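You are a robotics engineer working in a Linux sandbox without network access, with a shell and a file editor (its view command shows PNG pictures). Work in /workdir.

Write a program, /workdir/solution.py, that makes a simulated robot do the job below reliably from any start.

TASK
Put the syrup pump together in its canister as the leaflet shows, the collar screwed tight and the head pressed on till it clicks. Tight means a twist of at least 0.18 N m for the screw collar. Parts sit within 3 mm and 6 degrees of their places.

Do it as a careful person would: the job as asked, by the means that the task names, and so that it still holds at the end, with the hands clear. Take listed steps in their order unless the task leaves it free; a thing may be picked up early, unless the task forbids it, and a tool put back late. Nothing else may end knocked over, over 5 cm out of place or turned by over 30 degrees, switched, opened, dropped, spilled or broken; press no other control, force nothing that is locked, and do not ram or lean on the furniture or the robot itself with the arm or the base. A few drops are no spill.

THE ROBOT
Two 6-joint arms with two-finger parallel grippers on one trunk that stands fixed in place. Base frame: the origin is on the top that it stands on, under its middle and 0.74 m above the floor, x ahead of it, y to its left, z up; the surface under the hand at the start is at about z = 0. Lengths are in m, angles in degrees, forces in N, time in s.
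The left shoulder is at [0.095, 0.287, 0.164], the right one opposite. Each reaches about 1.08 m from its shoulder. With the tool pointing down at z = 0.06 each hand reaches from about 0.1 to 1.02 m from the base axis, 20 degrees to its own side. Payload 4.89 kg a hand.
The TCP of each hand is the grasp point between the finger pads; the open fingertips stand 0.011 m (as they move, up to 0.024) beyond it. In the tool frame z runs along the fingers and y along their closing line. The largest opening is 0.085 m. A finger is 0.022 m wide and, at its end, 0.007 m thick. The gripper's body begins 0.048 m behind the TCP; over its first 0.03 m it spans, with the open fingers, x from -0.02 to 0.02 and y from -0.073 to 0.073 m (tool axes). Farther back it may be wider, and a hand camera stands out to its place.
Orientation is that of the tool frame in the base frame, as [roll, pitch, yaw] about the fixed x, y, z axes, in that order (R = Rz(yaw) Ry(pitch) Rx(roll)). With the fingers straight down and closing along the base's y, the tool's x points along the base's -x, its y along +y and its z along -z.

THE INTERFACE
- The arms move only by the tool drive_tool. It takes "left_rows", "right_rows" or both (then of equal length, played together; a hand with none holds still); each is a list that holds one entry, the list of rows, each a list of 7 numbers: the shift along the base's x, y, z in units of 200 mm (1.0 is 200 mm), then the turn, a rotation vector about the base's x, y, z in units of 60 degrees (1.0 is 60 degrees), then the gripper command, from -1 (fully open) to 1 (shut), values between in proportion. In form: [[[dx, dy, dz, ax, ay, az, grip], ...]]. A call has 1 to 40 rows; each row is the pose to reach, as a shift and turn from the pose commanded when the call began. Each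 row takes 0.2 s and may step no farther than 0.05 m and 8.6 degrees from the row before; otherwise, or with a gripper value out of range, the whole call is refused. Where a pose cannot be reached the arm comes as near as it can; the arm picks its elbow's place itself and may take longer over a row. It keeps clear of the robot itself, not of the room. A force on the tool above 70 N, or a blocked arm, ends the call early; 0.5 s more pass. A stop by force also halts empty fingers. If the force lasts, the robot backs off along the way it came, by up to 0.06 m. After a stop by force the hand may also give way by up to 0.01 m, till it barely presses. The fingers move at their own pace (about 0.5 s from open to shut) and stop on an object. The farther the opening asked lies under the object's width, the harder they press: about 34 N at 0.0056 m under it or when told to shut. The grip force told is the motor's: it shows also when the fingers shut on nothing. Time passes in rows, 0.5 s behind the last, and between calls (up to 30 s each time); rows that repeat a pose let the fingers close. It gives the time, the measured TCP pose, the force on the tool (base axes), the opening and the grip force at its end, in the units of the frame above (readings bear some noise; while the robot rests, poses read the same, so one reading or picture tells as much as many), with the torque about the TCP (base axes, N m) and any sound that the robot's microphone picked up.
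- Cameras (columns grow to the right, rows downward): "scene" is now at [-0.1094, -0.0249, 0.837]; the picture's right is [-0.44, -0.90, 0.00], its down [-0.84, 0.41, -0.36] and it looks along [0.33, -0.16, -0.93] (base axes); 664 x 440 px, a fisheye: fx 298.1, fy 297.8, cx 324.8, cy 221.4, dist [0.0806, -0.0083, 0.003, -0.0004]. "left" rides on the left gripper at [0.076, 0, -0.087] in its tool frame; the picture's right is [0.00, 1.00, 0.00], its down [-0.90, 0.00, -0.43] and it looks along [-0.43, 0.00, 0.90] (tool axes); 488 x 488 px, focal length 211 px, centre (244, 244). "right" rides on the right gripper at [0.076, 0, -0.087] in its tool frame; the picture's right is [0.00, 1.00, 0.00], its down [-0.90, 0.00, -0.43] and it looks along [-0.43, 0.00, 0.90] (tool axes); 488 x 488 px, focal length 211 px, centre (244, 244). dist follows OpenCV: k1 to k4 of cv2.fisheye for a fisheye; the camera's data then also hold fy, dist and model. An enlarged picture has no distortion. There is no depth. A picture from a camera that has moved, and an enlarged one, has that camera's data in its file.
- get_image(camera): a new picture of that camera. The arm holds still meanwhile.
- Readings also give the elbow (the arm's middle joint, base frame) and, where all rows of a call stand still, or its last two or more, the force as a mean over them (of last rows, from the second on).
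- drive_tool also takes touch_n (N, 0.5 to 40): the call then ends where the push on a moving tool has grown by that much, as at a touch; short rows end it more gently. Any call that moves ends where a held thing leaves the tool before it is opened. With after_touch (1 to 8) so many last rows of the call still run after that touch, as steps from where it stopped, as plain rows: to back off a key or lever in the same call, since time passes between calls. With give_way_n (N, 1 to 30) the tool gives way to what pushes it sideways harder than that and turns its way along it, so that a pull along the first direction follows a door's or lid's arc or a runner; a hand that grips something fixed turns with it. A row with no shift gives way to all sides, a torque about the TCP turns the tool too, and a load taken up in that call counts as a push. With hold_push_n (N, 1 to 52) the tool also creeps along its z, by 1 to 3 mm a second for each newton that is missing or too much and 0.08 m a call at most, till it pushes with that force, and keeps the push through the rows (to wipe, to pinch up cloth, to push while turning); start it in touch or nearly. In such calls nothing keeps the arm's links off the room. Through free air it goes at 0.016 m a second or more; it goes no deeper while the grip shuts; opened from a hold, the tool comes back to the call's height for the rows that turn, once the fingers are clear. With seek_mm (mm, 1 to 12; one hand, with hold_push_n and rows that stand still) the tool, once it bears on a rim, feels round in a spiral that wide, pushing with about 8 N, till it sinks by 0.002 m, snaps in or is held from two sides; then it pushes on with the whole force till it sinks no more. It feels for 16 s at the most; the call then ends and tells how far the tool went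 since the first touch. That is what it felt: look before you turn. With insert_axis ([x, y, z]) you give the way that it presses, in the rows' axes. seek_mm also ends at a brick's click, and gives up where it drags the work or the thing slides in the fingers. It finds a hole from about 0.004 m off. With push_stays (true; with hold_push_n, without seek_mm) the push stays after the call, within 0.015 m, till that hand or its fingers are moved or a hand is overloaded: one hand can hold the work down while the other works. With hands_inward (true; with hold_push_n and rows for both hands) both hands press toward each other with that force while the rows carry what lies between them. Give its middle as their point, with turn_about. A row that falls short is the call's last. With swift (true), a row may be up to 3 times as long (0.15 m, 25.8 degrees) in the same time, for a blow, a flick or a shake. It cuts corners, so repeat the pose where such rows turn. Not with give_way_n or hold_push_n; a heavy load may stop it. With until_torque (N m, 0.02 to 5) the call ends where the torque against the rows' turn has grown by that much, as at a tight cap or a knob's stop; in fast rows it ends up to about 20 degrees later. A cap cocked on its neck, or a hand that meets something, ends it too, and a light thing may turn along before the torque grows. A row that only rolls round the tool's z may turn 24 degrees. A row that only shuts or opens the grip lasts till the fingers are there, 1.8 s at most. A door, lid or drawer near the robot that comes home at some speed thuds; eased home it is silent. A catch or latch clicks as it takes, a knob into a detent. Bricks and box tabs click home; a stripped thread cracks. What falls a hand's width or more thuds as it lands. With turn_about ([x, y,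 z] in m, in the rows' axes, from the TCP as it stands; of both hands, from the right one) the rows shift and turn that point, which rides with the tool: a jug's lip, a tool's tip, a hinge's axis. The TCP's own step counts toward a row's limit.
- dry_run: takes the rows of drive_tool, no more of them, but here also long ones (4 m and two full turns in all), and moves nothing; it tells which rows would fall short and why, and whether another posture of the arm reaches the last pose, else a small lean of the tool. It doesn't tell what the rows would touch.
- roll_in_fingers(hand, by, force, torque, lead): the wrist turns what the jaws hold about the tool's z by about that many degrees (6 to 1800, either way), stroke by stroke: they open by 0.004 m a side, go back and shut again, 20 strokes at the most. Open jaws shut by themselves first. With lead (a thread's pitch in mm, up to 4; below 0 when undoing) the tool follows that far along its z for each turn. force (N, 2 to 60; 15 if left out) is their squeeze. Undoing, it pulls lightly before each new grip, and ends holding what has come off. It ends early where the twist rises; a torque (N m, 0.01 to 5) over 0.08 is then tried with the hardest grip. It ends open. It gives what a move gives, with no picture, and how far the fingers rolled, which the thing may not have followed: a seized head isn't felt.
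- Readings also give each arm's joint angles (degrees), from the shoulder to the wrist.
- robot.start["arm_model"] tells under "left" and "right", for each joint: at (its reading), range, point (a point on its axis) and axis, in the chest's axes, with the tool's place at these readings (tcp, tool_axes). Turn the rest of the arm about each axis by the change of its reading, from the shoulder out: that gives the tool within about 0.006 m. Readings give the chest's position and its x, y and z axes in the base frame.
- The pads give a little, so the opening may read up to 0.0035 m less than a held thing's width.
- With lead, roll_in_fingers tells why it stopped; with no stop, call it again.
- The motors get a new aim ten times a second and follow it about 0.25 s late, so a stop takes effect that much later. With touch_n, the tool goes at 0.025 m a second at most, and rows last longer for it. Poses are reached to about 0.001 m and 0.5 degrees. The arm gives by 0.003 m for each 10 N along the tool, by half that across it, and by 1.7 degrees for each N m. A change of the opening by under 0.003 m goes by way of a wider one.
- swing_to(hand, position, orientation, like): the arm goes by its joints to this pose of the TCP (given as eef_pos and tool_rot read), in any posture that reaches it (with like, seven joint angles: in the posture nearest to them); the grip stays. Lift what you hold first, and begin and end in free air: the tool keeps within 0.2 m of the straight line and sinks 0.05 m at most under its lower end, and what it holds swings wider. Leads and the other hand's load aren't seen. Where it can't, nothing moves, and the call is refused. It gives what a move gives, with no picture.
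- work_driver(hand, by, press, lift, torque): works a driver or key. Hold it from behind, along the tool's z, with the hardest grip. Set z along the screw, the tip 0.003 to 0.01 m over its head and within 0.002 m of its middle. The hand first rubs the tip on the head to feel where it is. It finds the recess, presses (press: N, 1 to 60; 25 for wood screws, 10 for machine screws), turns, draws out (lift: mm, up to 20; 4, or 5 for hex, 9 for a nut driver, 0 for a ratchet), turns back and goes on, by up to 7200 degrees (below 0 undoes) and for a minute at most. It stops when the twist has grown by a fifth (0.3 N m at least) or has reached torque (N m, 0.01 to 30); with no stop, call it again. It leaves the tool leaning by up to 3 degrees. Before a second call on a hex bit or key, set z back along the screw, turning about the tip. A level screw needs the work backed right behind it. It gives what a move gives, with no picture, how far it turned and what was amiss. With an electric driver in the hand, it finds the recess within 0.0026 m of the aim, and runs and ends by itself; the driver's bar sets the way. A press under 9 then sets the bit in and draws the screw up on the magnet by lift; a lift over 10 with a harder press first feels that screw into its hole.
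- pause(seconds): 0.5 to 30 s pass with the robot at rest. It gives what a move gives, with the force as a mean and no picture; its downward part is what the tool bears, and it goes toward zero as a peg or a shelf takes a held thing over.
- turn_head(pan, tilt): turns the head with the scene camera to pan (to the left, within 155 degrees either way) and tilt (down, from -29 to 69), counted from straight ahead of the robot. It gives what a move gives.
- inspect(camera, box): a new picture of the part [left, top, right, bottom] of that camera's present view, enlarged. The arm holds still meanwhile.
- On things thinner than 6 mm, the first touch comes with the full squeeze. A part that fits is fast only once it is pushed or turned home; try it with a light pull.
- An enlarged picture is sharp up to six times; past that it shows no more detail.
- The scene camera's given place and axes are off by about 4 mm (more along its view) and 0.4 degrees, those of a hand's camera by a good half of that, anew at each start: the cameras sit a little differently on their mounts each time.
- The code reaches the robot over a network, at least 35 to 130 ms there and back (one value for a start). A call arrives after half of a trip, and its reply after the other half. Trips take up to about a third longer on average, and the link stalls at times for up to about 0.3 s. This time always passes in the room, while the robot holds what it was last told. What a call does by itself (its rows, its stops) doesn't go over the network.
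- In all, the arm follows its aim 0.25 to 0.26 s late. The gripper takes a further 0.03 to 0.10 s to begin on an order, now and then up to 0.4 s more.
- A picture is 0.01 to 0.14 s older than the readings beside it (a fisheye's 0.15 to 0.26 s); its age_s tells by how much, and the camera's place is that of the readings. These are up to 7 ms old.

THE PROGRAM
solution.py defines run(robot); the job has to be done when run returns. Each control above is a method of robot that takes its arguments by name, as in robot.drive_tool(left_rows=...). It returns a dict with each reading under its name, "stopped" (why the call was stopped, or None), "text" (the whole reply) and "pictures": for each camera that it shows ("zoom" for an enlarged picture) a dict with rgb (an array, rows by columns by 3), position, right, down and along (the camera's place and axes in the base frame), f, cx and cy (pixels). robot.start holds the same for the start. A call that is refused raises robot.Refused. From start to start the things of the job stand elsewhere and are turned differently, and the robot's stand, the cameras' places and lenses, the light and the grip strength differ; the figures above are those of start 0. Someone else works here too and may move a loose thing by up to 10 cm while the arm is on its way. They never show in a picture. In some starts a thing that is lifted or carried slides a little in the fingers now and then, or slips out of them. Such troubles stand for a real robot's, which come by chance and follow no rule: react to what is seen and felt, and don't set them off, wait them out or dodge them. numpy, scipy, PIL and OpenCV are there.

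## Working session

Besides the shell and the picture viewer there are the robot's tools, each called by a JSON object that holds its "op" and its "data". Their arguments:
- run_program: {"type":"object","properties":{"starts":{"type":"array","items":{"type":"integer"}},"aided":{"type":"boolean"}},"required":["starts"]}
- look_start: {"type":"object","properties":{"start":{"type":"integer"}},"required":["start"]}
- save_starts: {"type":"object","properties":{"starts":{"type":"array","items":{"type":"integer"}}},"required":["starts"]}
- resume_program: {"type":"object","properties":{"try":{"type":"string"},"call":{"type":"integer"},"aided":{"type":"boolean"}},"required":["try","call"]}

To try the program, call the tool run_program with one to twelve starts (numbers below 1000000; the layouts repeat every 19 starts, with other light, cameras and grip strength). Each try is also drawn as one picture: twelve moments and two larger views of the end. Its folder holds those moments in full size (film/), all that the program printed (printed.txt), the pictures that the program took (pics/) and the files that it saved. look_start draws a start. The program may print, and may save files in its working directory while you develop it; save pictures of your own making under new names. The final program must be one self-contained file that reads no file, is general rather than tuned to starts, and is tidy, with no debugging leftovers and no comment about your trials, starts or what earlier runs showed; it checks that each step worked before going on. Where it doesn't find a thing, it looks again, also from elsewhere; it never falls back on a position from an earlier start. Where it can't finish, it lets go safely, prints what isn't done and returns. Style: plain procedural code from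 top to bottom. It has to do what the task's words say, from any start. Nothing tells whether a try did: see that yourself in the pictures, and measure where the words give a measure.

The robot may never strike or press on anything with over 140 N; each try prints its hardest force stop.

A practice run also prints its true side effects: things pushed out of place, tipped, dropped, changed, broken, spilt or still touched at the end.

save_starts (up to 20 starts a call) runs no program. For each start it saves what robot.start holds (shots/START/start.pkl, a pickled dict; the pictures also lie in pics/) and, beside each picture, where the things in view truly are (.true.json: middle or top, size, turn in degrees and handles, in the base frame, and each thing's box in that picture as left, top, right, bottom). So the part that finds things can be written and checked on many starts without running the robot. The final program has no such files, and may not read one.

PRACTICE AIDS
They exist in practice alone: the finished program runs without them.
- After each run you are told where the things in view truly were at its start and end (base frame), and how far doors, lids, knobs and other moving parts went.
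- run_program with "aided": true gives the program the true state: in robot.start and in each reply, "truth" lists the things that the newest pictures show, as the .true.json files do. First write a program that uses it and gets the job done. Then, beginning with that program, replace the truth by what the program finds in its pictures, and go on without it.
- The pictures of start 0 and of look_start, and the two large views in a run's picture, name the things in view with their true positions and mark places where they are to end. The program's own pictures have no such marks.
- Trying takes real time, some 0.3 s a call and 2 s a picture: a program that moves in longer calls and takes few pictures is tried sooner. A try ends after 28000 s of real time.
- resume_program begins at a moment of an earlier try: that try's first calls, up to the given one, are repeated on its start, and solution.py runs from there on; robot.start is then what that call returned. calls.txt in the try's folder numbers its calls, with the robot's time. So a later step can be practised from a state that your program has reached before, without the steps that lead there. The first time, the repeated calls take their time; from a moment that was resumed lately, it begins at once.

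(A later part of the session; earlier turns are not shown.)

```bash
cd /workdir && cat src/i_survey.py src/j_grip.py
```

```text
# ---------------------------------------------------------------- looking round

TABLE_CORNERS = np.array([[-0.02, -0.7], [0.72, 0.7]])
# Spots (x, y, yaw) for pictures of the whole table; the second round looks from the other side.
OVERVIEWS = ({"left": [(0.5, 0.1, 0), (0.35, 0.32, 0)], "right": [(0.35, -0.1, 0), (0.5, -0.36, 0)]},
             {"left": [(0.28, 0.08, 120), (0.4, 0.5, 120)], "right": [(0.28, -0.12, -120), (0.4, -0.5, -120)]})
SURE = 0.27


def park(cell, hand):
    if not np.allclose(tool_pose(cell, hand), PARKED[hand], atol=0.02):
        travel(cell, hand, PARKED[hand])


def rise(cell, hand, level=None):
    """Lift a hand straight up till it is above the level, or above the pump, with all that it holds."""
    now, at_hand = tool_pose(cell, hand), hand_and_load(cell, hand)
    lowest = (apply(now, at_hand[:, :3])[:, 2] - at_hand[:, 3]).min()
    goal = None
    for lift in np.arange(0.02, (level or pump_top(cell)[1][2]) + 0.04 - lowest, 0.02):
        if arm_gap(cell, hand, joints_for(hand, shifted(now, lift * UP)), at_hand, other_arm(cell, hand)) < 0.003:
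            break
        goal = shifted(now, lift * UP)
    if goal is not None:
        glide(cell, hand, goal)


def draw_back(cell, hand):
    """Bring a hand up and straight toward the robot, away from whatever stands at the back of the table."""
    rise(cell, hand, 0.28)
    x, _, z = PARKED[hand][:3, 3]
    glide(cell, hand, pose(POINT_DOWN, [x, tool_pose(cell, hand)[1, 3], z]))


def set_place(cell, name, place):
    """Note where a thing is; the parts that are built in go with the canister."""
    cell.places[name] = shifted(place, (TABLE - place[2, 3]) * UP) if name == "canister" or "board" in name else place
    if name == "canister":
        cell.places.update({part: seat_of(cell, part) for part in cell.built})
    if name == "leaflet":
        cell.far = place[0, 3] + 0.08


def find_between(cell, name, views, corners):
    if name != "ball":
        return search(name, views, all_but(cell, name), *corners)
    tee = apply(cell.places["tube board"], TEE) if "tube board" in cell.places else np.full(3, np.inf)
    return search_ball(views, all_but(cell, name), *corners, tee)


def find_at(cell, name, views, place):
    if name != "ball":
        return home_in(name, place, views, all_but(cell, name), freedom_of(name, place))
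    return find_between(cell, name, views, place[:2, 3] + [[-0.008], [0.008]])


def survey(cell, names, needed):
    """Find the things in pictures of the whole table, looking again from elsewhere while one is missing."""
    views = []
    for spots in OVERVIEWS:
        for hand in SIDE:
            park(cell, OTHER[hand])
            for x, y, yaw in spots[hand]:
                travel(cell, hand, pose(turn(UP, yaw) @ POINT_DOWN, [x, y, 0.42]))
                views.append(look_wide(cell, hand))
        names = [name for name in names if name not in cell.places or find_at(cell, name, views, cell.places[name])[1] < SURE]
        for name in names:
            if name != "canister":
                cell.places.pop(name, None)
        for name in list(names):
            place, sureness = find_between(cell, name, views, TABLE_CORNERS)
            if sureness > SURE:
                set_place(cell, name, place)
                names.remove(name)
        if not names:
            return
    if set(names) & set(needed):
        raise RuntimeError(f"not found: {', '.join(names)}")


def calibrate(cell, hand):
    """Measure how a hand's camera sits on its mount, by looking at the canister from several sides."""
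    park(cell, OTHER[hand])
    middle, poses, views = middle_of("canister", cell.places["canister"]), [], []
    for lean in (45, 45, 10, 45, 10):
        def unlike(goal):
            return all(np.linalg.norm(rotation_between(goal, one)) > 70 and
                       angle_between(goal[:3, 2], one[:3, 2]) > lean - 10 for one in poses)

        if go_to_see(cell, hand, middle + 0.02 * UP, [0.32, 0.36], [lean, lean - 10], ["canister"], unlike):
            poses.append(tool_pose(cell, hand))
            views.append(look(cell, hand, middle, 0.2))
    if len(views) < 3:
        raise RuntimeError(f"the {hand} hand cannot look round the canister")
    error, canister, agreements = fit_mount(cell.places["canister"], views)
    if min(agreements) < 0.3:
        raise RuntimeError("the canister is not where it was")
    cell.mount_error[hand] = error
    set_place(cell, "canister", canister)


def picture_of(cell, hand, name, place):
    points = apply(place, load_rims(name))
    middle = (points.min(0) + points.max(0)) / 2
    return look(cell, hand, middle, 2 * np.linalg.norm(points - middle, axis=1).max() + 0.045)


def close_views(cell, hand, name, place, leans, but):
    """Close pictures of a thing from two sides."""
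    points, sights, views = load_spheres(name, place)[:, :3] + 0.003 * UP, [], []
    for _ in range(2):
        if go_to_see(cell, hand, points, [0.26, 0.31, 0.37], leans, but,
                     lambda goal: all(angle_between(goal[:3, 2], sight) > 1.5 * leans[0] for sight in sights)):
            sights.append(tool_pose(cell, hand)[:3, 2])
            views.append(picture_of(cell, hand, name, place))
    if not views:
        raise RuntimeError(f"the {hand} hand finds no place to look at the {name} from")
    return views


def locate(cell, hand, name):
    """Measure a loose part's place from close by; gives the pictures."""
    guess = cell.places[name]
    views = close_views(cell, hand, name, guess, [20, 30, 10, 40], [name])
    corners = middle_of(name, guess)[:2] + [[-0.045], [0.045]]
    place, sureness = max(find_at(cell, name, views, guess), find_between(cell, name, views, corners), key=lambda one: one[1])
    if sureness < 0.8 * SURE:
        del cell.places[name]
        raise RuntimeError(f"the {name} is not where it was")
    cell.places[name] = place
    return views


def check_canister(cell, *hands):
    """Make sure that the canister has not been moved, as far as these hands' cameras see it; gives their pictures."""
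    before, others = cell.places["canister"], all_but(cell, "canister")
    views = [picture_of(cell, hand, "canister", before) for hand in hands]
    if sum(shows(view, apply(before, probes("canister")), others).mean() for view in views) > 0.4:
        place, agreed = fit("canister", before, views, others, [0.004, 0.002, 0.001, 0.001], freedom_of("canister", before))
        if agreed < 0.3 or np.linalg.norm(place[:3, 3] - before[:3, 3]) > 0.007:
            raise RuntimeError("the canister is not where it was")
        set_place(cell, "canister", place)
    return views


def stripe_votes(cell, view):
    """For each degree round the canister: 1 where the label's orange stripe shows, -1 where it doesn't, else 0."""
    outward = turn(UP, np.arange(360))[:, :, 0]
    rings = cell.places["canister"][:3, 3] + 0.0552 * outward + np.array([0.078, 0.085, 0.092])[:, None, None] * UP
    logs = np.log(sample(view["rgb"], project(view, rings)) + 12)
    below, stripe, above = logs[..., 0] - logs[..., 1]
    facing = angle_between(outward[:, :2], (view["eye"][:3, 3] - rings[1])[:, :2]) < 75
    seen = facing & shows(view, rings[1], all_but(cell, "canister"))
    return seen * (2 * ramp(stripe - np.maximum(below, above), 0.05, 0.3) - 1)


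def find_label(cell):
    """Go round the canister till its whole label shows, and turn its x axis there."""
    bearing = np.degrees(np.arctan2(cell.places["canister"][1, 0], cell.places["canister"][0, 0]))
    for _ in range(7):
        outward = turn(UP, bearing)[:, 0]
        point = cell.places["canister"][:3, 3] + 0.058 * outward + 0.085 * UP
        for hand in sorted(SIDE, key=lambda one: (one in cell.held, -SIDE[one] * outward[1])):
            park(cell, OTHER[hand])
            if go_to_see(cell, hand, point, [0.28, 0.34], [45, 35, 25], (), lambda goal: angle_between(-goal[:2, 2], outward[:2]) < 15):
                break
        else:
            bearing += 50
            continue
        votes = stripe_votes(cell, *check_canister(cell, hand))
        covered = sum(np.roll(votes, shift) for shift in range(-36, 37))
        if covered.max() > 64:
            set_place(cell, "canister", pose(turn(UP, covered.argmax()), cell.places["canister"][:3, 3]))
            return
        bearing = covered.argmax() if covered.max() > 6 else bearing + 130
    raise RuntimeError("the canister's label was not found")


def ring_brightness(view, middle, inner, outer):
    """The picture's brightness on level circles round a point, from the inner radius to the outer one."""
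    points = middle + np.linspace(inner, outer, 17)[:, None, None] * turn(UP, np.arange(0, 360, 5))[:, :, 0]
    return sample(view["rgb"], project(view, points)).mean(-1) + 5


def in_barrel(cell, hand, name):
    """Look straight down the barrel: the ball brightens its dark bottom, and the spring's last coil glitters."""
    mouth = pump_top(cell)[1]
    if not go_to_see(cell, hand, mouth, [0.15, 0.18], [0], cell.built):
        raise RuntimeError(f"the {hand} hand cannot look into the barrel")
    check_canister(cell, hand)
    view = look(cell, hand, mouth, 0.04)
    floor, coil = apply(seat_of(cell, "spring"), np.outer([0, height_of("spring")], UP))
    if name == "ball":
        return np.median(ring_brightness(view, floor, 0.001, 0.004)) > 1.9 * np.median(ring_brightness(view, floor, 0.009, 0.0115))
    rings = ring_brightness(view, coil, 0.0075, 0.0115)
    return np.median((np.maximum.accumulate(rings) / rings).max(0)) > 1.7


def look_at_pump(cell, hand, name):
    """Where a part sits in or on the pump, or None."""
    park(cell, OTHER[hand])
    seat = seat_of(cell, name)
    if name in ("ball", "spring"):
        return seat if in_barrel(cell, hand, name) else None
    views = close_views(cell, hand, name, shifted(seat, 0.01 * UP), [50, 40, 60], [name, *cell.built])
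    check_canister(cell, hand)
    found = [home_in(name, shifted(seat, lift * UP), views, all_but(cell, name), [0.002, 0.002, 0.004, 3, 3, 3]) for lift in (0, 0.012)]
    place, sureness = max(found, key=lambda one: one[1])
    return place if sureness > 0.8 * SURE else None


# ---------------------------------------------------------------- gripping

# Where a part may be held, the best first: (a round piece's axis, the place along it, the width there,
# how far the fingertips reach past the axis).
AXIS, SPOUT = np.eye(4), pose(turn([0, 1, 0], 92.7), 0.021 * UP)
HOLDS = {"barrel": [(AXIS, 0.098, 0.029, 0.01), (AXIS, 0.066, 0.029, 0.008), (AXIS, 0.125, 0.029, 0.004), (AXIS, 0.026, 0.01, 0.004)],
         "ball": [(AXIS, 0.007, 0.014, 0.0032)],
         "spring": [(AXIS, 0.034, 0.02, 0.006)],
         "plunger": [(AXIS, 0.06, 0.012, 0.004), (AXIS, 0.04, 0.012, 0.005), (AXIS, 0.007, 0.022, 0.006)],
         "collar": [(AXIS, 0.01, 0.0535, 0.005), (AXIS, 0.012, 0.0535, 0.003)],
         "ring": [(AXIS, 0.007, 0.025, 0.004), (AXIS, 0.009, 0.025, 0.002)],
         "head": [(AXIS, 0.02, 0.0355, 0.008), (AXIS, 0.005, 0.022, 0.005), (SPOUT, 0.045, 0.0086, 0.004)]}
# How far a part's foot has to be under the pump's top for the pump to guide it.
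GUIDED = {"barrel": 0.06, "ball": -0.004, "spring": 0.012, "plunger": 0.012, "collar": 0.04, "ring": 0.02, "head": 0.01}
SPARE, STANDOFF, HOVER, NUDGE = 0.012, 0.04, 0.03, 0.07


@lru_cache(maxsize=None)
def grips_of(name):
    """The ways to hold a part, each with the tool's pose in the part's frame."""
    grips = []
    for rank, (axis, along, width, depth) in enumerate(HOLDS[name]):
        spheres, hold = hand_spheres(width), axis @ pose(position=along * UP)
        for tilt, aside in product(range(-165, 181, 15), (0, -0.006, 0.006) if width < 0.028 else (0,)):
            rotations = turn(UP, np.arange(0, 360, 10)) @ turn([0, 1, 0], tilt) @ POINT_DOWN
            for tool in hold @ pose(rotations) @ pose(position=[aside, 0, depth - fingertip(width)]):
                if (rod_distance(apply(tool, spheres[:, :3]), RODS[name]) - spheres[:, 3]).min() > -0.001:
                    spout_aside = (1 - tool[0, 0]) / 2 + 4 * tool[0, 1] ** 2 if name == "head" else 0
                    cost = 2 * rank + abs(tilt) / 30 + 500 * abs(aside) + spout_aside
                    grips.append(SimpleNamespace(tool=tool, hold=hold, width=width, tilt=tilt, cost=cost))
    return grips


def release_height(cell, name, in_hand, width):
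    """How low the part's foot can be brought before the hand would meet the pump."""
    spheres = np.vstack([hand_spheres(width), hand_spheres(width + SPARE)])
    centres = apply(np.linalg.inv(in_hand), spheres[:, :3])
    rods = np.vstack([placed_rods(pose(position=SEAT[part] * UP), RODS[part]) for part in cell.built])
    for height in np.arange(rods[:, 5].max() + 0.01, SEAT[name] - 0.004, -0.001):
        if (rod_distance(centres + height * UP, rods) - spheres[:, 3]).min() < 0.0025:
            break
    return height + cell.places["canister"][2, 3]


def plan_insertion(cell, hand, name, in_hand, width):
    """The tool's poses at hovering, letting go and drawing back, for the part's best turn on the pump; or None."""
    low, top = release_height(cell, name, in_hand, width), pump_top(cell)[1]
    pads = apply(np.linalg.inv(in_hand), (fingertip(width) - 0.006) * UP)
    if low > top[2] - GUIDED[name] or np.hypot(*pads[:2]) > 0.02:
        return None
    at_hand, other, choices = hand_spheres(width + SPARE), parked_arm(OTHER[hand]), []
    for yaw in [0] if name == "head" else range(0, 360, 15):
        rotation = cell.places["canister"][:3, :3] @ turn(UP, yaw)
        hover, lowest = pose(rotation, [top + HOVER * UP, [*top[:2], low]]) @ np.linalg.inv(in_hand)
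        way = np.array([hover, lowest, backed(lowest, STANDOFF), backed(hover, STANDOFF)])
        joints = joints_for(hand, way)
        gap = arm_gap(cell, hand, joints, at_hand, other)
        if gap > 0.015 and np.ptp(joints, axis=0).max() < 60:
            gap = min(gap, room_gap(cell, carried_spheres(way, at_hand), [name, *cell.built]).min())
            margin = min((joints - JOINT_LOW).min(), (JOINT_HIGH - joints).min())
            if gap > 0.015:
                choices.append((1000 * min(gap, 0.05) + min(margin, 30) - abs(joints[0, 5]) / 30, way))
    return max(choices, key=lambda one: one[0], default=(0, None))[1]


def same_places(name, place):
    """The spring and the ring are the same either way up."""
    flipped = place @ pose(turn([1, 0, 0], 180), height_of(name) * UP)
    return [place, flipped] if name in ("spring", "ring") else [place]


def held_as(name, grip, in_hand):
    """A part's pose in the hand once the pads have centred it; the ball's axis is taken along the fingers."""
    hold = in_hand @ grip.hold
    rotation = POINT_DOWN if name == "ball" else turn_onto(hold[:3, 2], hold[:3, 2] * [1, 0, 1]) @ hold[:3, :3]
    return pose(rotation, hold[:3, 3] * [1, 0, 1]) @ np.linalg.inv(grip.hold)


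def plan_pick(cell, name, hands):
    """The best (hand, place, grip) to pick a part up, or None; grips that allow no insertion come last."""
    choices = []
    for place in same_places(name, cell.places[name]):
        for grip in grips_of(name):
            tool = place @ grip.tool
            lean = angle_between(tool[:3, 2], -UP)
            if lean > 50 or abs(tool[2, 1]) > 0.45:
                continue
            way = np.vstack([backed(tool, np.linspace(0, STANDOFF, 5)), shifted(tool, np.outer([0.015, 0.03, 0.06], UP))])
            shut_gap = room_gap(cell, carried_spheres(way[:1], hand_spheres(grip.width)), [name]).min()
            gap = min(room_gap(cell, carried_spheres(way, hand_spheres(grip.width + SPARE)), [name]).min(), shut_gap + 0.001)
            if gap > 0:
                cost = grip.cost + lean / 40 + 10 * abs(tool[2, 1]) + 0.012 / (gap + 0.001) + 3000 * max(0.002 - shut_gap, 0)
                cost += 3 * sum(np.allclose(tool, missed, atol=[0.3, 0.3, 0.2, 0.015]) for missed in cell.missed_grips)
                for hand in hands:
                    joints = joints_for(hand, way)
                    if np.ptp(joints, axis=0).max() < 45:
                        margin = min((joints - JOINT_LOW).min(), (JOINT_HIGH - joints).min())
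                        choices.append((cost + 10 / (margin + 1) - 3 * SIDE[hand] * tool[1, 3], hand, place, grip, joints))
    reserves, fits, parked = {}, {}, {hand: parked_arm(OTHER[hand]) for hand in hands}
    for _, hand, place, grip, joints in sorted(choices, key=lambda one: one[0]):
        gap = arm_gap(cell, hand, joints[[0, 4, -1]], hand_spheres(grip.width + SPARE), parked[hand])
        if gap > 0.003:
            kind = (hand, grip.cost, grip.tilt, id(grip) if name == "head" else 0)
            if kind not in fits:
                fits[kind] = plan_insertion(cell, hand, name, held_as(name, grip, np.linalg.inv(grip.tool)), grip.width) is not None
            if fits[kind] and gap > 0.02:
                return hand, place, grip
            reserves.setdefault((fits[kind], round(min(gap, 0.02) / 0.005)), (hand, place, grip))
    return reserves[max(reserves)] if reserves else None


def plan_nudge(cell, name):
    """A hand and its poses (over the start, start, end, over the end) to push a part into the open."""
    body, at_hand = load_spheres(name, cell.places[name]), hand_spheres(0)
    middle, floor = body[:, :3].mean(0), apply(cell.places[name], load_rims(name))[:, 2].min()
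    headings = []
    for heading in range(0, 360, 10):
        shifts = pose(position=np.outer(np.linspace(0, NUDGE, 8), turn(UP, heading)[:, 0]))
        gaps = room_gap(cell, carried_spheres(shifts, body), [name])
        above = np.insert(apply(shifts[-1], middle + np.outer([0.02, 0.09], UP)), 3, 0, axis=1)
        if gaps.min() > gaps[0] - 0.002:
            headings.append((room_gap(cell, above[:, None], [name]).sum(), heading))
    for (_, heading), lean, aside in product(sorted(headings, reverse=True), (10, 25, 40), (0, -0.005, 0.005)):
        ahead, left, _ = turn(UP, heading).T
        behind = middle + aside * left + (((body[:, :3] - middle) @ ahead - body[:, 3]).min() - 0.016) * ahead
        for bearing, roll in product(range(0, 360, 30), range(0, 360, 90)):
            start = backed(pose(turn(UP, bearing) @ turn([0, 1, 0], lean) @ turn(UP, heading + roll - bearing) @ POINT_DOWN, behind), fingertip(0))
            start[2, 3] += floor + 0.003 - (apply(start, at_hand[:, :3])[:, 2] - at_hand[:, 3]).min()
            stroke = shifted(start, np.outer(np.linspace(0, NUDGE, 8), ahead))
            way = np.array([backed(start, STANDOFF), *stroke, backed(stroke[-1], STANDOFF)])
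            if room_gap(cell, carried_spheres(way[:2], at_hand)).min() > 0.001 < room_gap(cell, carried_spheres(way, at_hand), [name]).min():
                for hand in SIDE:
                    joints = joints_for(hand, way)
                    if np.ptp(joints, axis=0).max() < 45 and arm_gap(cell, hand, joints, at_hand, parked_arm(OTHER[hand])) > 0.01:
                        return hand, way[[0, 1, -2, -1]]
    raise RuntimeError(f"there is no room to grip the {name}")


def nudge(cell, name):
    """Push a part that lies too close to something out into the open, with the shut fingertips."""
    hand, way = plan_nudge(cell, name)
    park(cell, OTHER[hand])
    set_opening(cell, hand, 0)
    travel(cell, hand, way[0])
    if not glide(cell, hand, way[1], 0.003, touch_n=4)["stopped"]:
        glide(cell, hand, way[2], 0.003, touch_n=4)
    glide(cell, hand, backed(tool_pose(cell, hand), STANDOFF), 0.008)


def take_hold(cell, hand, name, place, grip):
    """Approach a part, make sure that it is still there and shut the fingers on it."""
    goal = place @ grip.tool
    set_opening(cell, hand, grip.width + SPARE)
    travel(cell, hand, backed(goal, STANDOFF))
    view = picture_of(cell, hand, name, place)
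    seen, sureness = find_at(cell, name, [view], place)
    sight = unit(middle_of(name, place) - view["eye"][:3, 3])
    if sureness < 0.5 * SURE or np.linalg.norm(np.cross(middle_of(name, seen) - middle_of(name, place), sight)) > 0.005:
        raise RuntimeError(f"the {name} is not where it was")
    settle(cell, hand, backed(goal, STANDOFF), within=0.0007)
    if glide(cell, hand, goal, 0.003, touch_n=5)["stopped"] and np.linalg.norm((tool_pose(cell, hand) - goal)[:3, 3]) > 0.003:
        glide(cell, hand, backed(goal, STANDOFF))
        raise RuntimeError(f"the fingers met something on their way to the {name}")
    settle(cell, hand, goal)
    width = set_opening(cell, hand, 0)
    if not -0.004 < width - grip.width < 0.0025:
        set_opening(cell, hand, max(width, grip.width) + SPARE)
        glide(cell, hand, backed(goal, STANDOFF))
        raise RuntimeError(f"the fingers missed the {name}")
    cell.held[hand], cell.held_width[hand] = (name, held_as(name, grip, np.linalg.inv(tool_pose(cell, hand)) @ place)), width
    cell.places.pop(name, None)
    cell.handled.add(name)


def let_go(cell, hand):
    """Open the fingers a little and draw them back; gives the place where the part was left."""
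    place = tool_pose(cell, hand) @ cell.held.pop(hand)[1]
    set_opening(cell, hand, cell.held_width[hand] + SPARE + 0.004)
    glide(cell, hand, backed(tool_pose(cell, hand), STANDOFF), 0.008)
    return place


def nearer_hand(cell, name):
    return "left" if cell.places[name][1, 3] > 0 else "right"


def pick_up(cell, name):
    if name not in cell.places:
        raise RuntimeError(f"the {name} was not found")
    plan = plan_pick(cell, name, SIDE)
    hand = plan[0] if plan else nearer_hand(cell, name)
    park(cell, OTHER[hand])
    locate(cell, hand, name)
    check_canister(cell, hand)
    plan = plan_pick(cell, name, [hand]) or plan_pick(cell, name, [OTHER[hand]])
    if plan is None:
        nudge(cell, name)
        raise RuntimeError(f"the {name} had to be pushed free")
    hand, place, grip = plan
    park(cell, OTHER[hand])
    cell.missed_grips.append(place @ grip.tool)
    take_hold(cell, hand, name, place, grip)
    cell.missed_grips.pop()
    glide(cell, hand, shifted(tool_pose(cell, hand), 0.03 * UP), 0.008)
    rise(cell, hand)


def watch_load(cell, hand, points, way, unlike=UP):
    """Bring the other hand's camera to see the points, out of this hand's way and as near its closing line as may be."""
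    closing = tool_pose(cell, hand)[:3, 1]
    swept = np.vstack([body_spheres(hand, joints, hand_spheres(FULL_OPENING)) for joints in joints_for(hand, way)])
    for least, most in ((0.65, 0.9), (0.4, 0.65), (0, 0.4)):
        if go_to_see(cell, OTHER[hand], points, [0.26, 0.32, 0.38], [60, 70, 50, 40], cell.built,
                     lambda goal: least <= abs(goal[:3, 2] @ closing) < most and angle_between(goal[:3, 2], unlike) > 40, swept):
            return


def measure_load(cell, hand, earlier=()):
    """See with both cameras how the part lies in the fingers; gives the pictures.

    A part may slide and turn between the pads, and the head, held by its rim, may also cock sideways.
    The spring's slanting coils can pass for a tilt, so it takes clearer signs there."""
    name, in_hand = cell.held[hand]
    if name == "ball":
        return []
    tool, others = tool_pose(cell, hand), all_but(cell, name)
    axes, views = tool[:3, :3], [*earlier, *(picture_of(cell, camera, name, tool @ in_hand) for camera in SIDE)]
    play, gain = 6 if name == "head" else 0.5, 0.15 if name == "spring" else 0.025
    cocked = np.outer(np.radians([0, -play, play]), [0, 0, 0, *axes[:, 0]])
    place, agreed = fit(name, tool @ in_hand, views, others, [0.0015, 0.001], [0.001] * 3 + [0.3] * 3)
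    for slide, tilt in ((0.003, 4), (0.008, 12), (0.003, 4)):
        slid = home_in(name, place, views, others, [slide, 0.0004 * play, slide, play, tilt, play], axes)[0]
        for guess in [*moved(place, cocked, tool[:3, 3]), slid]:
            found = fit(name, guess, views, others, [0.003, 0.002, 0.001, 0.001], [0.002] * 3 + [play, 3, play], axes)
            if found[1] > agreed + gain:
                place, agreed = found
    cell.held[hand] = (name, np.linalg.inv(tool) @ place)
    return views


def plan_handover(cell, giver):
    """A pose of the giving hand in free air, and a grip of the other hand that allows the insertion; or None."""
    (name, in_hand), taker = cell.held[giver], OTHER[giver]
    lean, bearing, roll = [values.ravel() for values in np.meshgrid(range(30, 106, 15), range(0, 360, 20), range(0, 360, 30))]
    rotations = turn(UP, bearing) @ turn([0, 1, 0], lean) @ turn(UP, roll) @ POINT_DOWN
    offers = pose(rotations, [0.4, 0, 0.36] - rotations @ middle_of(name, in_hand))
    giving, giving_hand = joints_for(giver, offers), hand_spheres(opening_now(cell, giver) + SPARE)
    choices = []
    for grip in grips_of(name):
        if abs(grip.tilt) <= 90:
            way = backed(in_hand @ grip.tool, np.linspace(0, STANDOFF, 3))
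            gap = sphere_gap(np.vstack(carried_spheres(way, hand_spheres(grip.width + SPARE))), giving_hand)
            if gap > 0.003:
                choices.append((grip.cost + 0.012 / gap, grip))
    for _, grip in sorted(choices, key=lambda one: one[0]):
        taking, taking_hand = joints_for(taker, offers @ in_hand @ grip.tool), hand_spheres(grip.width + SPARE)
        joints = np.stack([giving, taking, joints_for(giver, backed(offers, 2 * STANDOFF)),
                           joints_for(taker, backed(offers @ in_hand @ grip.tool, STANDOFF))])
        margins = np.nan_to_num(np.minimum(joints - JOINT_LOW, JOINT_HIGH - joints).min((0, 2)))
        if margins.max() < 8 or plan_insertion(cell, taker, name, np.linalg.inv(grip.tool), grip.width) is None:
            continue
        for k in np.argsort(-margins)[:(margins > 8).sum()]:
            links = [np.concatenate(arm_chain(hand, one[k])[1], axis=1)[0] for hand, one in ((giver, giving), (taker, taking))]
            if min(free_gap(cell, giver, joints[0::2, k], giving_hand, links[1]),
                   free_gap(cell, taker, joints[1::2, k], taking_hand, links[0])) > 0.025:
                return offers[k], grip
    return None


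def hand_over(cell, giver):
    """Pass a part that is held the wrong way round to the other hand."""
    name, taker = cell.held[giver][0], OTHER[giver]
    plan = plan_handover(cell, giver)
    if plan is None:
        put_down(cell, giver)
        raise RuntimeError(f"the {name} could not be put in as it was held")
    offer, grip = plan
    park(cell, taker)
    travel(cell, giver, offer)
    watch_load(cell, giver, load_spheres(name, offer @ cell.held[giver][1])[:, :3], offer)
    measure_load(cell, giver)
    take_hold(cell, taker, name, tool_pose(cell, giver) @ cell.held[giver][1], grip)
    let_go(cell, giver)
    glide(cell, giver, backed(tool_pose(cell, giver), STANDOFF))
    park(cell, giver)


def put_down(cell, hand):
    """Set the held part down on the freest spot of the table."""
    name, in_hand = cell.held[hand]
    at_hand = hand_and_load(cell, hand)
    x, y, yaw = [values.ravel() for values in np.meshgrid(np.arange(0.2, 0.5, 0.03), np.arange(-0.1, 0.4, 0.03), [-90, 0, 90])]
    reach = max(apply(in_hand, load_rims(name))[:, 2].max(), fingertip(opening_now(cell, hand)))
    spots = pose(turn(UP, yaw) @ POINT_DOWN, np.column_stack([x, SIDE[hand] * y, np.full(len(x), reach + TABLE)]))
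    spheres, (rods, boxes) = carried_spheres(spots, at_hand), solids(cell.places)
    gaps = [(np.minimum(rod_distance(one[:, :3], rods), box_distance(one[:, :3], boxes)) - one[:, 3]).min() for one in spheres]
    park(cell, OTHER[hand])
    for spot in spots[np.argsort(gaps)[::-1]]:
        if arm_gap(cell, hand, joints_for(hand, backed(spot, np.array([0, STANDOFF]))), at_hand) > 0.02:
            travel(cell, hand, backed(spot, STANDOFF))
            glide(cell, hand, spot, 0.002, touch_n=3)
            cell.places[name] = let_go(cell, hand)
            rise(cell, hand)
            return
    raise RuntimeError(f"there is no room to put the {name} down")
```

```bash
cd /workdir && cat src/k_build.py; cat src/dev_hooks.py src/dev_tools.py; cat tools/mk.sh tools/rep.sh
```

```text
# ---------------------------------------------------------------- building

# How far above its seat a part rests before it is screwed or pressed home.
LOOSE = {"collar": 0.0135, "head": 0.007}
THREAD_PITCH, TIGHT, PRESS = 3, 0.3, 24


def press(cell, hand, depth, most):
    """Press down in short steps, to this depth or force at the most; tells whether a click came."""
    clicked = False
    for _ in range(int(depth / 0.0015)):
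        reply = drive(cell, hand, shifted(tool_pose(cell, hand), -0.0015 * UP))
        clicked = clicked or "snap" in reply["text"] or "click" in reply["text"]
        if reply[hand + "_force"][2] > (PRESS / 2 if clicked else most):
            break
    return clicked


def lower_in(cell, hand):
    """Aim the hovering part at the pump and lower it by feel; tells whether it went all the way."""
    check_canister(cell, *SIDE)
    target, top = pump_top(cell)
    views = [look(cell, camera, top - 0.01 * UP, 0.08) for camera in SIDE]
    place = fit(target, cell.places[target], views, all_but(cell, target), [0.004, 0.002, 0.001, 0.001], [0.002, 0.002, 0.001, 1, 1, 1])[0]
    entry = apply(place, height_of(target) * UP)
    measure_load(cell, hand)
    name, in_hand = cell.held[hand]
    rotation = (tool_pose(cell, hand) @ in_hand)[:3, :3]
    rotation = turn_onto(rotation[:, 2], UP) @ rotation
    if name == "head":
        rotation = cell.places["canister"][:3, :3]
    low, guided = release_height(cell, name, in_hand, opening_now(cell, hand)), top[2] - GUIDED[name]
    feet = [entry + 0.015 * UP, entry + 0.005 * UP, [*entry[:2], max(guided, low)], [*top[:2], max(guided - 0.004, low)], [*top[:2], low]]
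    goals = pose(rotation, feet) @ np.linalg.inv(in_hand)
    glide(cell, hand, goals[0], 0.005)
    for k, goal in enumerate(goals[1:]):
        if glide(cell, hand, goal, 0.002, touch_n=4)["stopped"]:
            break
        if k == 0:
            settle(cell, hand, goal)
    deep = max(low + 0.008, SEAT[name] + LOOSE.get(name, 0) + 0.003)
    if (tool_pose(cell, hand) @ in_hand)[2, 3] > deep:
        drive(cell, hand, [tool_pose(cell, hand)] * 2, hold_push_n=4, seek_mm=4, insert_axis=[0, 0, -1])
    return (tool_pose(cell, hand) @ in_hand)[2, 3] < deep


def press_on(cell, hand, way):
    """Set the held head square on the stem, its spout over the label, and press till it clicks."""
    for _ in range(4):
        views = measure_load(cell, hand)
        spout = apply(tool_pose(cell, hand) @ cell.held[hand][1], [[0.04, 0, 0.024], [0.066, 0, 0.022]])
        watch_load(cell, hand, spout, way, tool_pose(cell, OTHER[hand])[:3, 2])
        measure_load(cell, hand, views)
        in_hand = cell.held[hand][1]
        place = tool_pose(cell, hand) @ in_hand
        square_on = pose(cell.places["canister"][:3, :3], place[:3, 3])
        glide(cell, hand, square_on @ np.linalg.inv(in_hand), 0.002)
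        if np.linalg.norm(rotation_between(place, square_on)) < 2.5:
            break
    if press(cell, hand, 0.02, PRESS):
        cell.fastened.add("head")


def put_in(cell):
    """Carry the held part to the pump, lower it in and let it go; gives the hand that did so."""
    for _ in range(3):
        (hand, (name, in_hand)), = cell.held.items()
        way = plan_insertion(cell, hand, name, in_hand, opening_now(cell, hand))
        if way is None:
            hand_over(cell, hand)
            continue
        park(cell, OTHER[hand])
        travel(cell, hand, way[0])
        watch_load(cell, hand, pump_top(cell)[1] + np.outer([0, HOVER, HOVER + 0.4 * height_of(name)], UP), way)
        if lower_in(cell, hand):
            if name == "head":
                press_on(cell, hand, way)
            let_go(cell, hand)
            cell.places[name] = shifted(seat_of(cell, name), LOOSE.get(name, 0) * UP)
            rise(cell, hand, cell.places[name][2, 3] + height_of(name))
            rise(cell, hand)
            return hand
        rise(cell, hand)
    put_down(cell, *cell.held)
    raise RuntimeError(f"the {name} did not go in")


def over_pump(cell, hand, height):
    """Bring a hand down the pump's axis from above, till its TCP is at this height."""
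    choices = cell.places["canister"] @ pose(turn(UP, np.arange(0, 360, 10)) @ POINT_DOWN, height * UP)
    goal = choices[np.nan_to_num(np.abs(joints_for(hand, choices)[:, 5]), nan=360).argmin()]
    park(cell, OTHER[hand])
    travel(cell, hand, backed(goal, 0.29 - height))
    check_canister(cell, hand)
    goal[:2, 3] = cell.places["canister"][:2, 3]
    if glide(cell, hand, goal, 0.004, touch_n=5)["stopped"] and tool_pose(cell, hand)[2, 3] > goal[2, 3] + 0.003:
        raise RuntimeError("the fingers met something above the pump")
    settle(cell, hand, goal)


def tighten_collar(cell, hand):
    """Screw the collar down, gripping it as low as the plunger's stem lets the hand come."""
    set_opening(cell, hand, grips_of("collar")[0].width + SPARE + 0.004)
    over_pump(cell, hand, SEAT["plunger"] + height_of("plunger") - 0.045)
    for _ in range(5):
        reply = call(cell, "roll_in_fingers", hand=hand, by=1800, force=8, torque=TIGHT, lead=THREAD_PITCH)
        if reply["stopped"]:
            break
    rise(cell, hand)
    if "torque asked for" not in (reply["stopped"] or ""):
        raise RuntimeError(f"the collar did not come tight: {reply['stopped']}")
    cell.fastened.add("collar")


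def press_head(cell, hand):
    """Press the head home with the shut fingertips."""
    set_opening(cell, hand, 0)
    over_pump(cell, hand, cell.places["head"][2, 3] + height_of("head") + fingertip(0) + 0.005)
    if press(cell, hand, 0.035, 2 * PRESS):
        cell.fastened.add("head")
    rise(cell, hand, 0.25)


def off_seat(cell, name):
    """How far a part is from its seat: sideways, upward and in degrees."""
    place, seat = cell.places[name], seat_of(cell, name)
    shift = middle_of(name, place) - middle_of(name, seat)
    tilt = min(angle_between(one[:3, 2], UP) for one in same_places(name, place))
    return np.hypot(*shift[:2]), shift[2], np.linalg.norm(rotation_between(seat, place)) if name == "head" else tilt


def is_on_pump(cell, name, above):
    if name not in cell.places:
        return False
    sideways, upward, degrees = off_seat(cell, name)
    return sideways < 0.004 and -0.003 < upward < above + 0.003 and degrees < 6


def build_in(cell, name):
    """One try at a step of the leaflet, going on from however things stand."""
    hand = nearer_hand(cell, "canister")
    if name == "head":
        find_label(cell)
    if name not in cell.fastened and not is_on_pump(cell, name, LOOSE.get(name, 0)):
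        if not cell.held:
            pick_up(cell, name)
        hand = put_in(cell)
    if name == "collar" and name not in cell.fastened:
        tighten_collar(cell, hand)
    if name == "head" and name not in cell.fastened:
        press_head(cell, hand)
    place = look_at_pump(cell, hand, name)
    if place is None:
        cell.places.pop(name, None)
        raise RuntimeError(f"the {name} does not show in the pump")
    cell.places[name] = place
    if not is_on_pump(cell, name, 0):
        raise RuntimeError(f"the {name} does not sit in its place")
    cell.built.append(name)


def take_stock(cell):
    """After trouble: get the hands clear and find everything again."""
    call(cell, "pause", seconds=1)
    for hand in SIDE:
        if hand not in cell.held and cell.asked[hand] == 0:
            set_opening(cell, hand, cell.held_width[hand] + SPARE)
        rise(cell, hand, 0.25)
    in_hands = [name for name, _ in cell.held.values()]
    survey(cell, [name for name in MATERIAL if name not in cell.built[1:] + in_hands], ["leaflet", "canister"])
    name = list(SEAT)[len(cell.built)]
    if name in cell.handled and not in_hands:
        place = look_at_pump(cell, "right", name)
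        if place is not None:
            cell.places[name] = place


def persist(cell, step, *arguments):
    """Do a step; where it goes wrong, take stock and try again."""
    for attempt in range(8):
        try:
            if attempt:
                take_stock(cell)
            return step(cell, *arguments)
        except RuntimeError as trouble:
            print(f"Trouble: {trouble}.")
        if cell.bumps > 1:
            raise RuntimeError("something unseen is in the arms' way")
    raise RuntimeError("the step failed again and again")


def clear_hands(cell):
    for hand in SIDE:
        rise(cell, hand, 0.25)
    for hand in list(cell.held):
        put_down(cell, hand)
    for hand in SIDE:
        park(cell, hand)


def run(robot):
    cell = SimpleNamespace(robot=robot, readings=dict(robot.start), places={}, bumps=0,
                           far=max(robot.start[hand + "_eef_pos"][0] for hand in SIDE) + 0.06,
                           built=["canister"], handled=set(), fastened=set(), missed_grips=[],
                           held={}, held_width=dict.fromkeys(SIDE, 0.0), asked=dict.fromkeys(SIDE, FULL_OPENING),
                           mount={}, mount_error=dict.fromkeys(SIDE, np.eye(4)))
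    for hand in SIDE:
        cell.mount[hand] = np.linalg.inv(tool_pose(cell, hand)) @ camera_pose(robot.start["pictures"][hand])
    try:
        for hand in SIDE:
            draw_back(cell, hand)
        persist(cell, survey, ["leaflet", "canister"], ["leaflet", "canister"])
        for hand in ("right", "left"):
            persist(cell, calibrate, hand)
        cell.places = {name: cell.places[name] for name in ("leaflet", "canister")}
        persist(cell, survey, list(MATERIAL), ["leaflet", "canister"])
        for name in list(SEAT)[1:]:
            persist(cell, build_in, name)
        print("The pump is put together.")
    except RuntimeError as trouble:
        print(f"Giving up, as {trouble}. Not done: {', '.join(list(SEAT)[len(cell.built):])}.")
    try:
        clear_hands(cell)
    except RuntimeError as trouble:
        print(f"The hands could not be parked: {trouble}.")

import sys as _sys, resource as _res, traceback as _tb
_L = open("log.txt", "w"); _S = {"cell": None, "n": 0, "truth": {}}
def _log(*a):
    c = _S["cell"]; print(f"{_S['n']:4d} {c.readings['time'] if c else 0:5.0f}", *a, file=_L, flush=True)
def _callers(k=2):
    f = _sys._getframe(k); out = []
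    while f:
        if f.f_code.co_name[0] not in "_<" and f.f_code.co_name not in ("persist", "run", "picture_of", "call", "drive", "glide"): out.append(f.f_code.co_name)
        f = f.f_back
    return out
def _hook(name):
    def _deco(g):
        f = globals()[name]; globals()[name] = lambda *a, **k: g(f, *a, **k)
    return _deco
def _err(name, p):
    if p is None: return "None"
    t = _S["truth"].get(name); c = apply(p, [.029 * (name == "head"), 0, height_of(name) / 2])
    s = f"at {c * 1000} tilt {angle_between(p[:3, 2], UP):.1f}"
    if t: s += f" err {(c - t['centre']) * 1000} ttilt {t['tilt']}"
    if t and name in ("head", "canister"): s += f" dyaw {(np.degrees(np.arctan2(p[1, 0], p[0, 0])) - t['yaw'] + 270) % 360 - 180:.1f}"
    return s
@_hook("call")
def _(f, cell, control, **k):
    _S["cell"] = cell; _S["n"] += 1; cell.readings.pop("truth", None)
    try: r = f(cell, control, **k)
    finally:
        R = cell.readings
        for t in R.get("truth", []): _S["truth"][t["name"].split()[-1] if "board" not in t["name"] else "tube board" if t["centre"][2] > .03 else "pin board"] = t
        extra = [l for l in R["text"].split("\n") if l and not l.startswith(("left_", "right_", "left joints", "right joints", "chest", "head pan", "time", "stops so far"))]
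        if extra and control != "inspect": _log("  !", _callers()[:1], [e[:150] for e in extra])
    if control == "roll_in_fingers": _log("    rolled", R[k["hand"] + "_eef_pos"], R[k["hand"] + "_ft_torque"])
    if _callers()[0] == "press": h = [x for x in SIDE if x + "_rows" in k][0]; _log("    press", R[h + "_eef_pos"], R[h + "_force"])
    return r
def _keep(cell, v):
    v["tag"] = "/".join(_callers(3)[:3]); p = dev_pack(v)
    p.update(n=_S["n"], places=dict(cell.places), held=dict(cell.held), built=list(cell.built), tools={h: tool_pose(cell, h) for h in SIDE}, truth=dict(_S["truth"])); DEV["views"].append(p); return v
@_hook("look")
def _(f, cell, *a): return _keep(cell, f(cell, *a))
@_hook("look_wide")
def _(f, cell, *a): return _keep(cell, f(cell, *a))
for _n in ("find_at", "find_between"):
    @_hook(_n)
    def _(f, cell, name, *a):
        r = f(cell, name, *a); _log("   ", f.__name__, _callers()[:1], name, f"{r[1]:.2f}", _err(name, r[0])); return r
@_hook("fit")
def _(f, name, *a):
    r = f(name, *a)
    if _callers()[0] not in ("home_in", "measure_load"): _log("    fit", _callers()[:2], name, f"{r[1]:.2f}", _err(name, r[0]), f"moved {(r[0] - a[0])[:3, 3] * 1000}")
    return r
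@_hook("home_in")
def _(f, name, *a):
    r = f(name, *a)
    if _callers()[0] == "look_at_pump": _log("    home_in", name, f"{r[1]:.2f}", _err(name, r[0]))
    return r
@_hook("measure_load")
def _(f, cell, hand, *a):
    r = f(cell, hand, *a); n, ih = cell.held[hand]; _log("    load", _callers()[:1], n, len(r), _err(n, tool_pose(cell, hand) @ ih)); return r
@_hook("fit_mount")
def _(f, *a):
    r = f(*a); _log("    mount", r[0][:3, 3] * 1000, _err("canister", r[1]), np.array(r[2]) * 100); return r
@_hook("set_opening")
def _(f, cell, hand, o):
    r = f(cell, hand, o)
    if o == 0: _log("    shut", r, cell.readings[hand + "_gripper_force"], cell.readings[hand + "_force"])
    return r
@_hook("plan_pick")
def _(f, *a):
    r = f(*a); _log("    plan", r and (r[0], r[2].tilt, round(float(r[2].cost), 1))); return r
@_hook("lower_in")
def _(f, cell, hand):
    r = f(cell, hand); _log("    lowered", r, (tool_pose(cell, hand) @ cell.held[hand][1])[:3, 3] * 1000, cell.readings[hand + "_force"]); return r
@_hook("ring_brightness")
def _(f, *a):
    r = f(*a); _log(f"    rings {a[2]} median {np.median(r):.0f} ridge {np.median((np.maximum.accumulate(r) / r).max(0)):.2f}"); return r
@_hook("find_label")
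def _(f, cell):
    f(cell); _log("    label", _err("canister", cell.places["canister"]))
for _n in "survey calibrate build_in pick_up put_in tighten_collar press_head look_at_pump take_stock hand_over put_down clear_hands go_to_see in_barrel nudge".split():
    @_hook(_n)
    def _(f, *a, **k):
        if f.__name__ != "go_to_see": _log(f.__name__, *[x for x in a if isinstance(x, str)])
        try: r = f(*a, **k)
        except RuntimeError as e:
            if not hasattr(e, "seen"): e.seen = 1; _log("  TROUBLE", e, [x.name for x in _tb.extract_tb(e.__traceback__) if x.name[0] not in "_<"])
            raise
        if r is False: _log("   ", f.__name__, "False", _callers()[:2])
        return r
@_hook("run")
def _(f, robot):
    t0 = _time.time()
    try: f(robot)
    finally:
        pickle.dump(DEV["views"], open("views.pkl", "wb")); _log("END real", round(_time.time() - t0), "cpu", round(_time.process_time()), "MB", _res.getrusage(0).ru_maxrss // 1000)


import pickle, time as _time
np.set_printoptions(precision=1, suppress=True, linewidth=170)
DEV = {"views": [], "n": 0}
def dev_draw(view, items):
    im = np.clip(view["rgb"], 0, 255).astype(np.uint8).copy()
    for name, place in items:
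        P, _ = outline(name, place, view["eye"][:3, 3], 3 * pixel_size(view, place[:3, 3]))
        P = P[shows(view, P, (MAST, NO_BOXES))]
        for u in project(view, P):
            im[int(u[1] + .5), int(u[0] + .5)] = (255, 0, 255) if name != "head" else (0, 255, 255)
    return im
def dev_sheet(ims, cols, fn, size=None):
    if size: ims = [cv2.resize(i, (size, size * i.shape[0] // i.shape[1]), interpolation=cv2.INTER_AREA) for i in ims]
    h = max(i.shape[0] for i in ims); w = max(i.shape[1] for i in ims)
    M = np.zeros((h * ((len(ims) + cols - 1) // cols), w * cols, 3), np.uint8)
    for i, im in enumerate(ims): M[i // cols * h:i // cols * h + im.shape[0], i % cols * w:i % cols * w + im.shape[1]] = im
    cv2.imwrite(fn, M[..., ::-1])
def dev_pack(view):
    v = {k: x for k, x in view.items() if k in ("camera", "given", "eye", "f", "centre", "robot", "tag", "pixels per mm")}
    v["png"] = cv2.imencode(".png", np.clip(view["rgb"], 0, 255).astype(np.uint8))[1]
    return v
def dev_unpack(v):
    v = dict(v); v["rgb"] = cv2.imdecode(v.pop("png"), 1)
    v.setdefault("pixels per mm", v["f"] / 1000 / (v["eye"][2, 3] if v["tag"] == "wide" else .24)); return v
def dev_pose(p): return f"pos {p[:3, 3] * 1000} z {np.degrees(p[:3, 2])}"
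def dev_along(axis, p):
    u, v = across(unit(axis)); return pose(np.stack([u, v, unit(axis)], 1), p)
LOG = []
cd /workdir; cat src/[a-z]_*.py src/dev_tools.py src/dev_hooks.py "$@" > solution.py; python3 -m py_compile solution.py
# rep.sh NNN : short report of a batch
for d in /workdir/runs/$1_*; do echo "== $d $(grep END $d/log.txt)"; grep -E "ome_in head" $d/log.txt | tail -1 | cut -c1-140; grep -E "leant|thud|False|crack" $d/log.txt | cut -c1-170 | head -4; grep -B${2:-1} "TROUBLE" $d/log.txt | cut -c1-170 | head -9; done
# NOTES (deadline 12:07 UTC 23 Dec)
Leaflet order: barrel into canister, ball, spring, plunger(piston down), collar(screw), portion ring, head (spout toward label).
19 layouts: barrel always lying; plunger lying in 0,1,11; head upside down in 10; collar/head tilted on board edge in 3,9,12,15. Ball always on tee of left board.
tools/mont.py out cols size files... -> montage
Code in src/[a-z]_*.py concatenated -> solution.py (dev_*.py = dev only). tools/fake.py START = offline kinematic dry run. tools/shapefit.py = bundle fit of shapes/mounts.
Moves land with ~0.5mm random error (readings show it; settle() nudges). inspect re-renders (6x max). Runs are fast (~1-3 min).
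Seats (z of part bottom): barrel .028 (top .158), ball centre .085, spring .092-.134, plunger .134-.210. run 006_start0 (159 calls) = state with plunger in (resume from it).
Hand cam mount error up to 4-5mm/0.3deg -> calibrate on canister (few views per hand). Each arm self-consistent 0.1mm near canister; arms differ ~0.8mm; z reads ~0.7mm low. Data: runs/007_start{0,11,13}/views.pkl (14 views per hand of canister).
Head: 'heard: snap' at ~13-15N, head bottom z .198 (top .227); plunger doesn't compress; fingers slide on head at ~30N. Ring r12 seat .162-.176. Joint6 range +-175. 011_start0 call 310 = head hovering.
```

```bash
cd /workdir && cat src/[a-z]_*.py > solution.py && wc -l solution.py && grep -c "_hook\|truth" solution.py
```

```text
1768 solution.py
0
```

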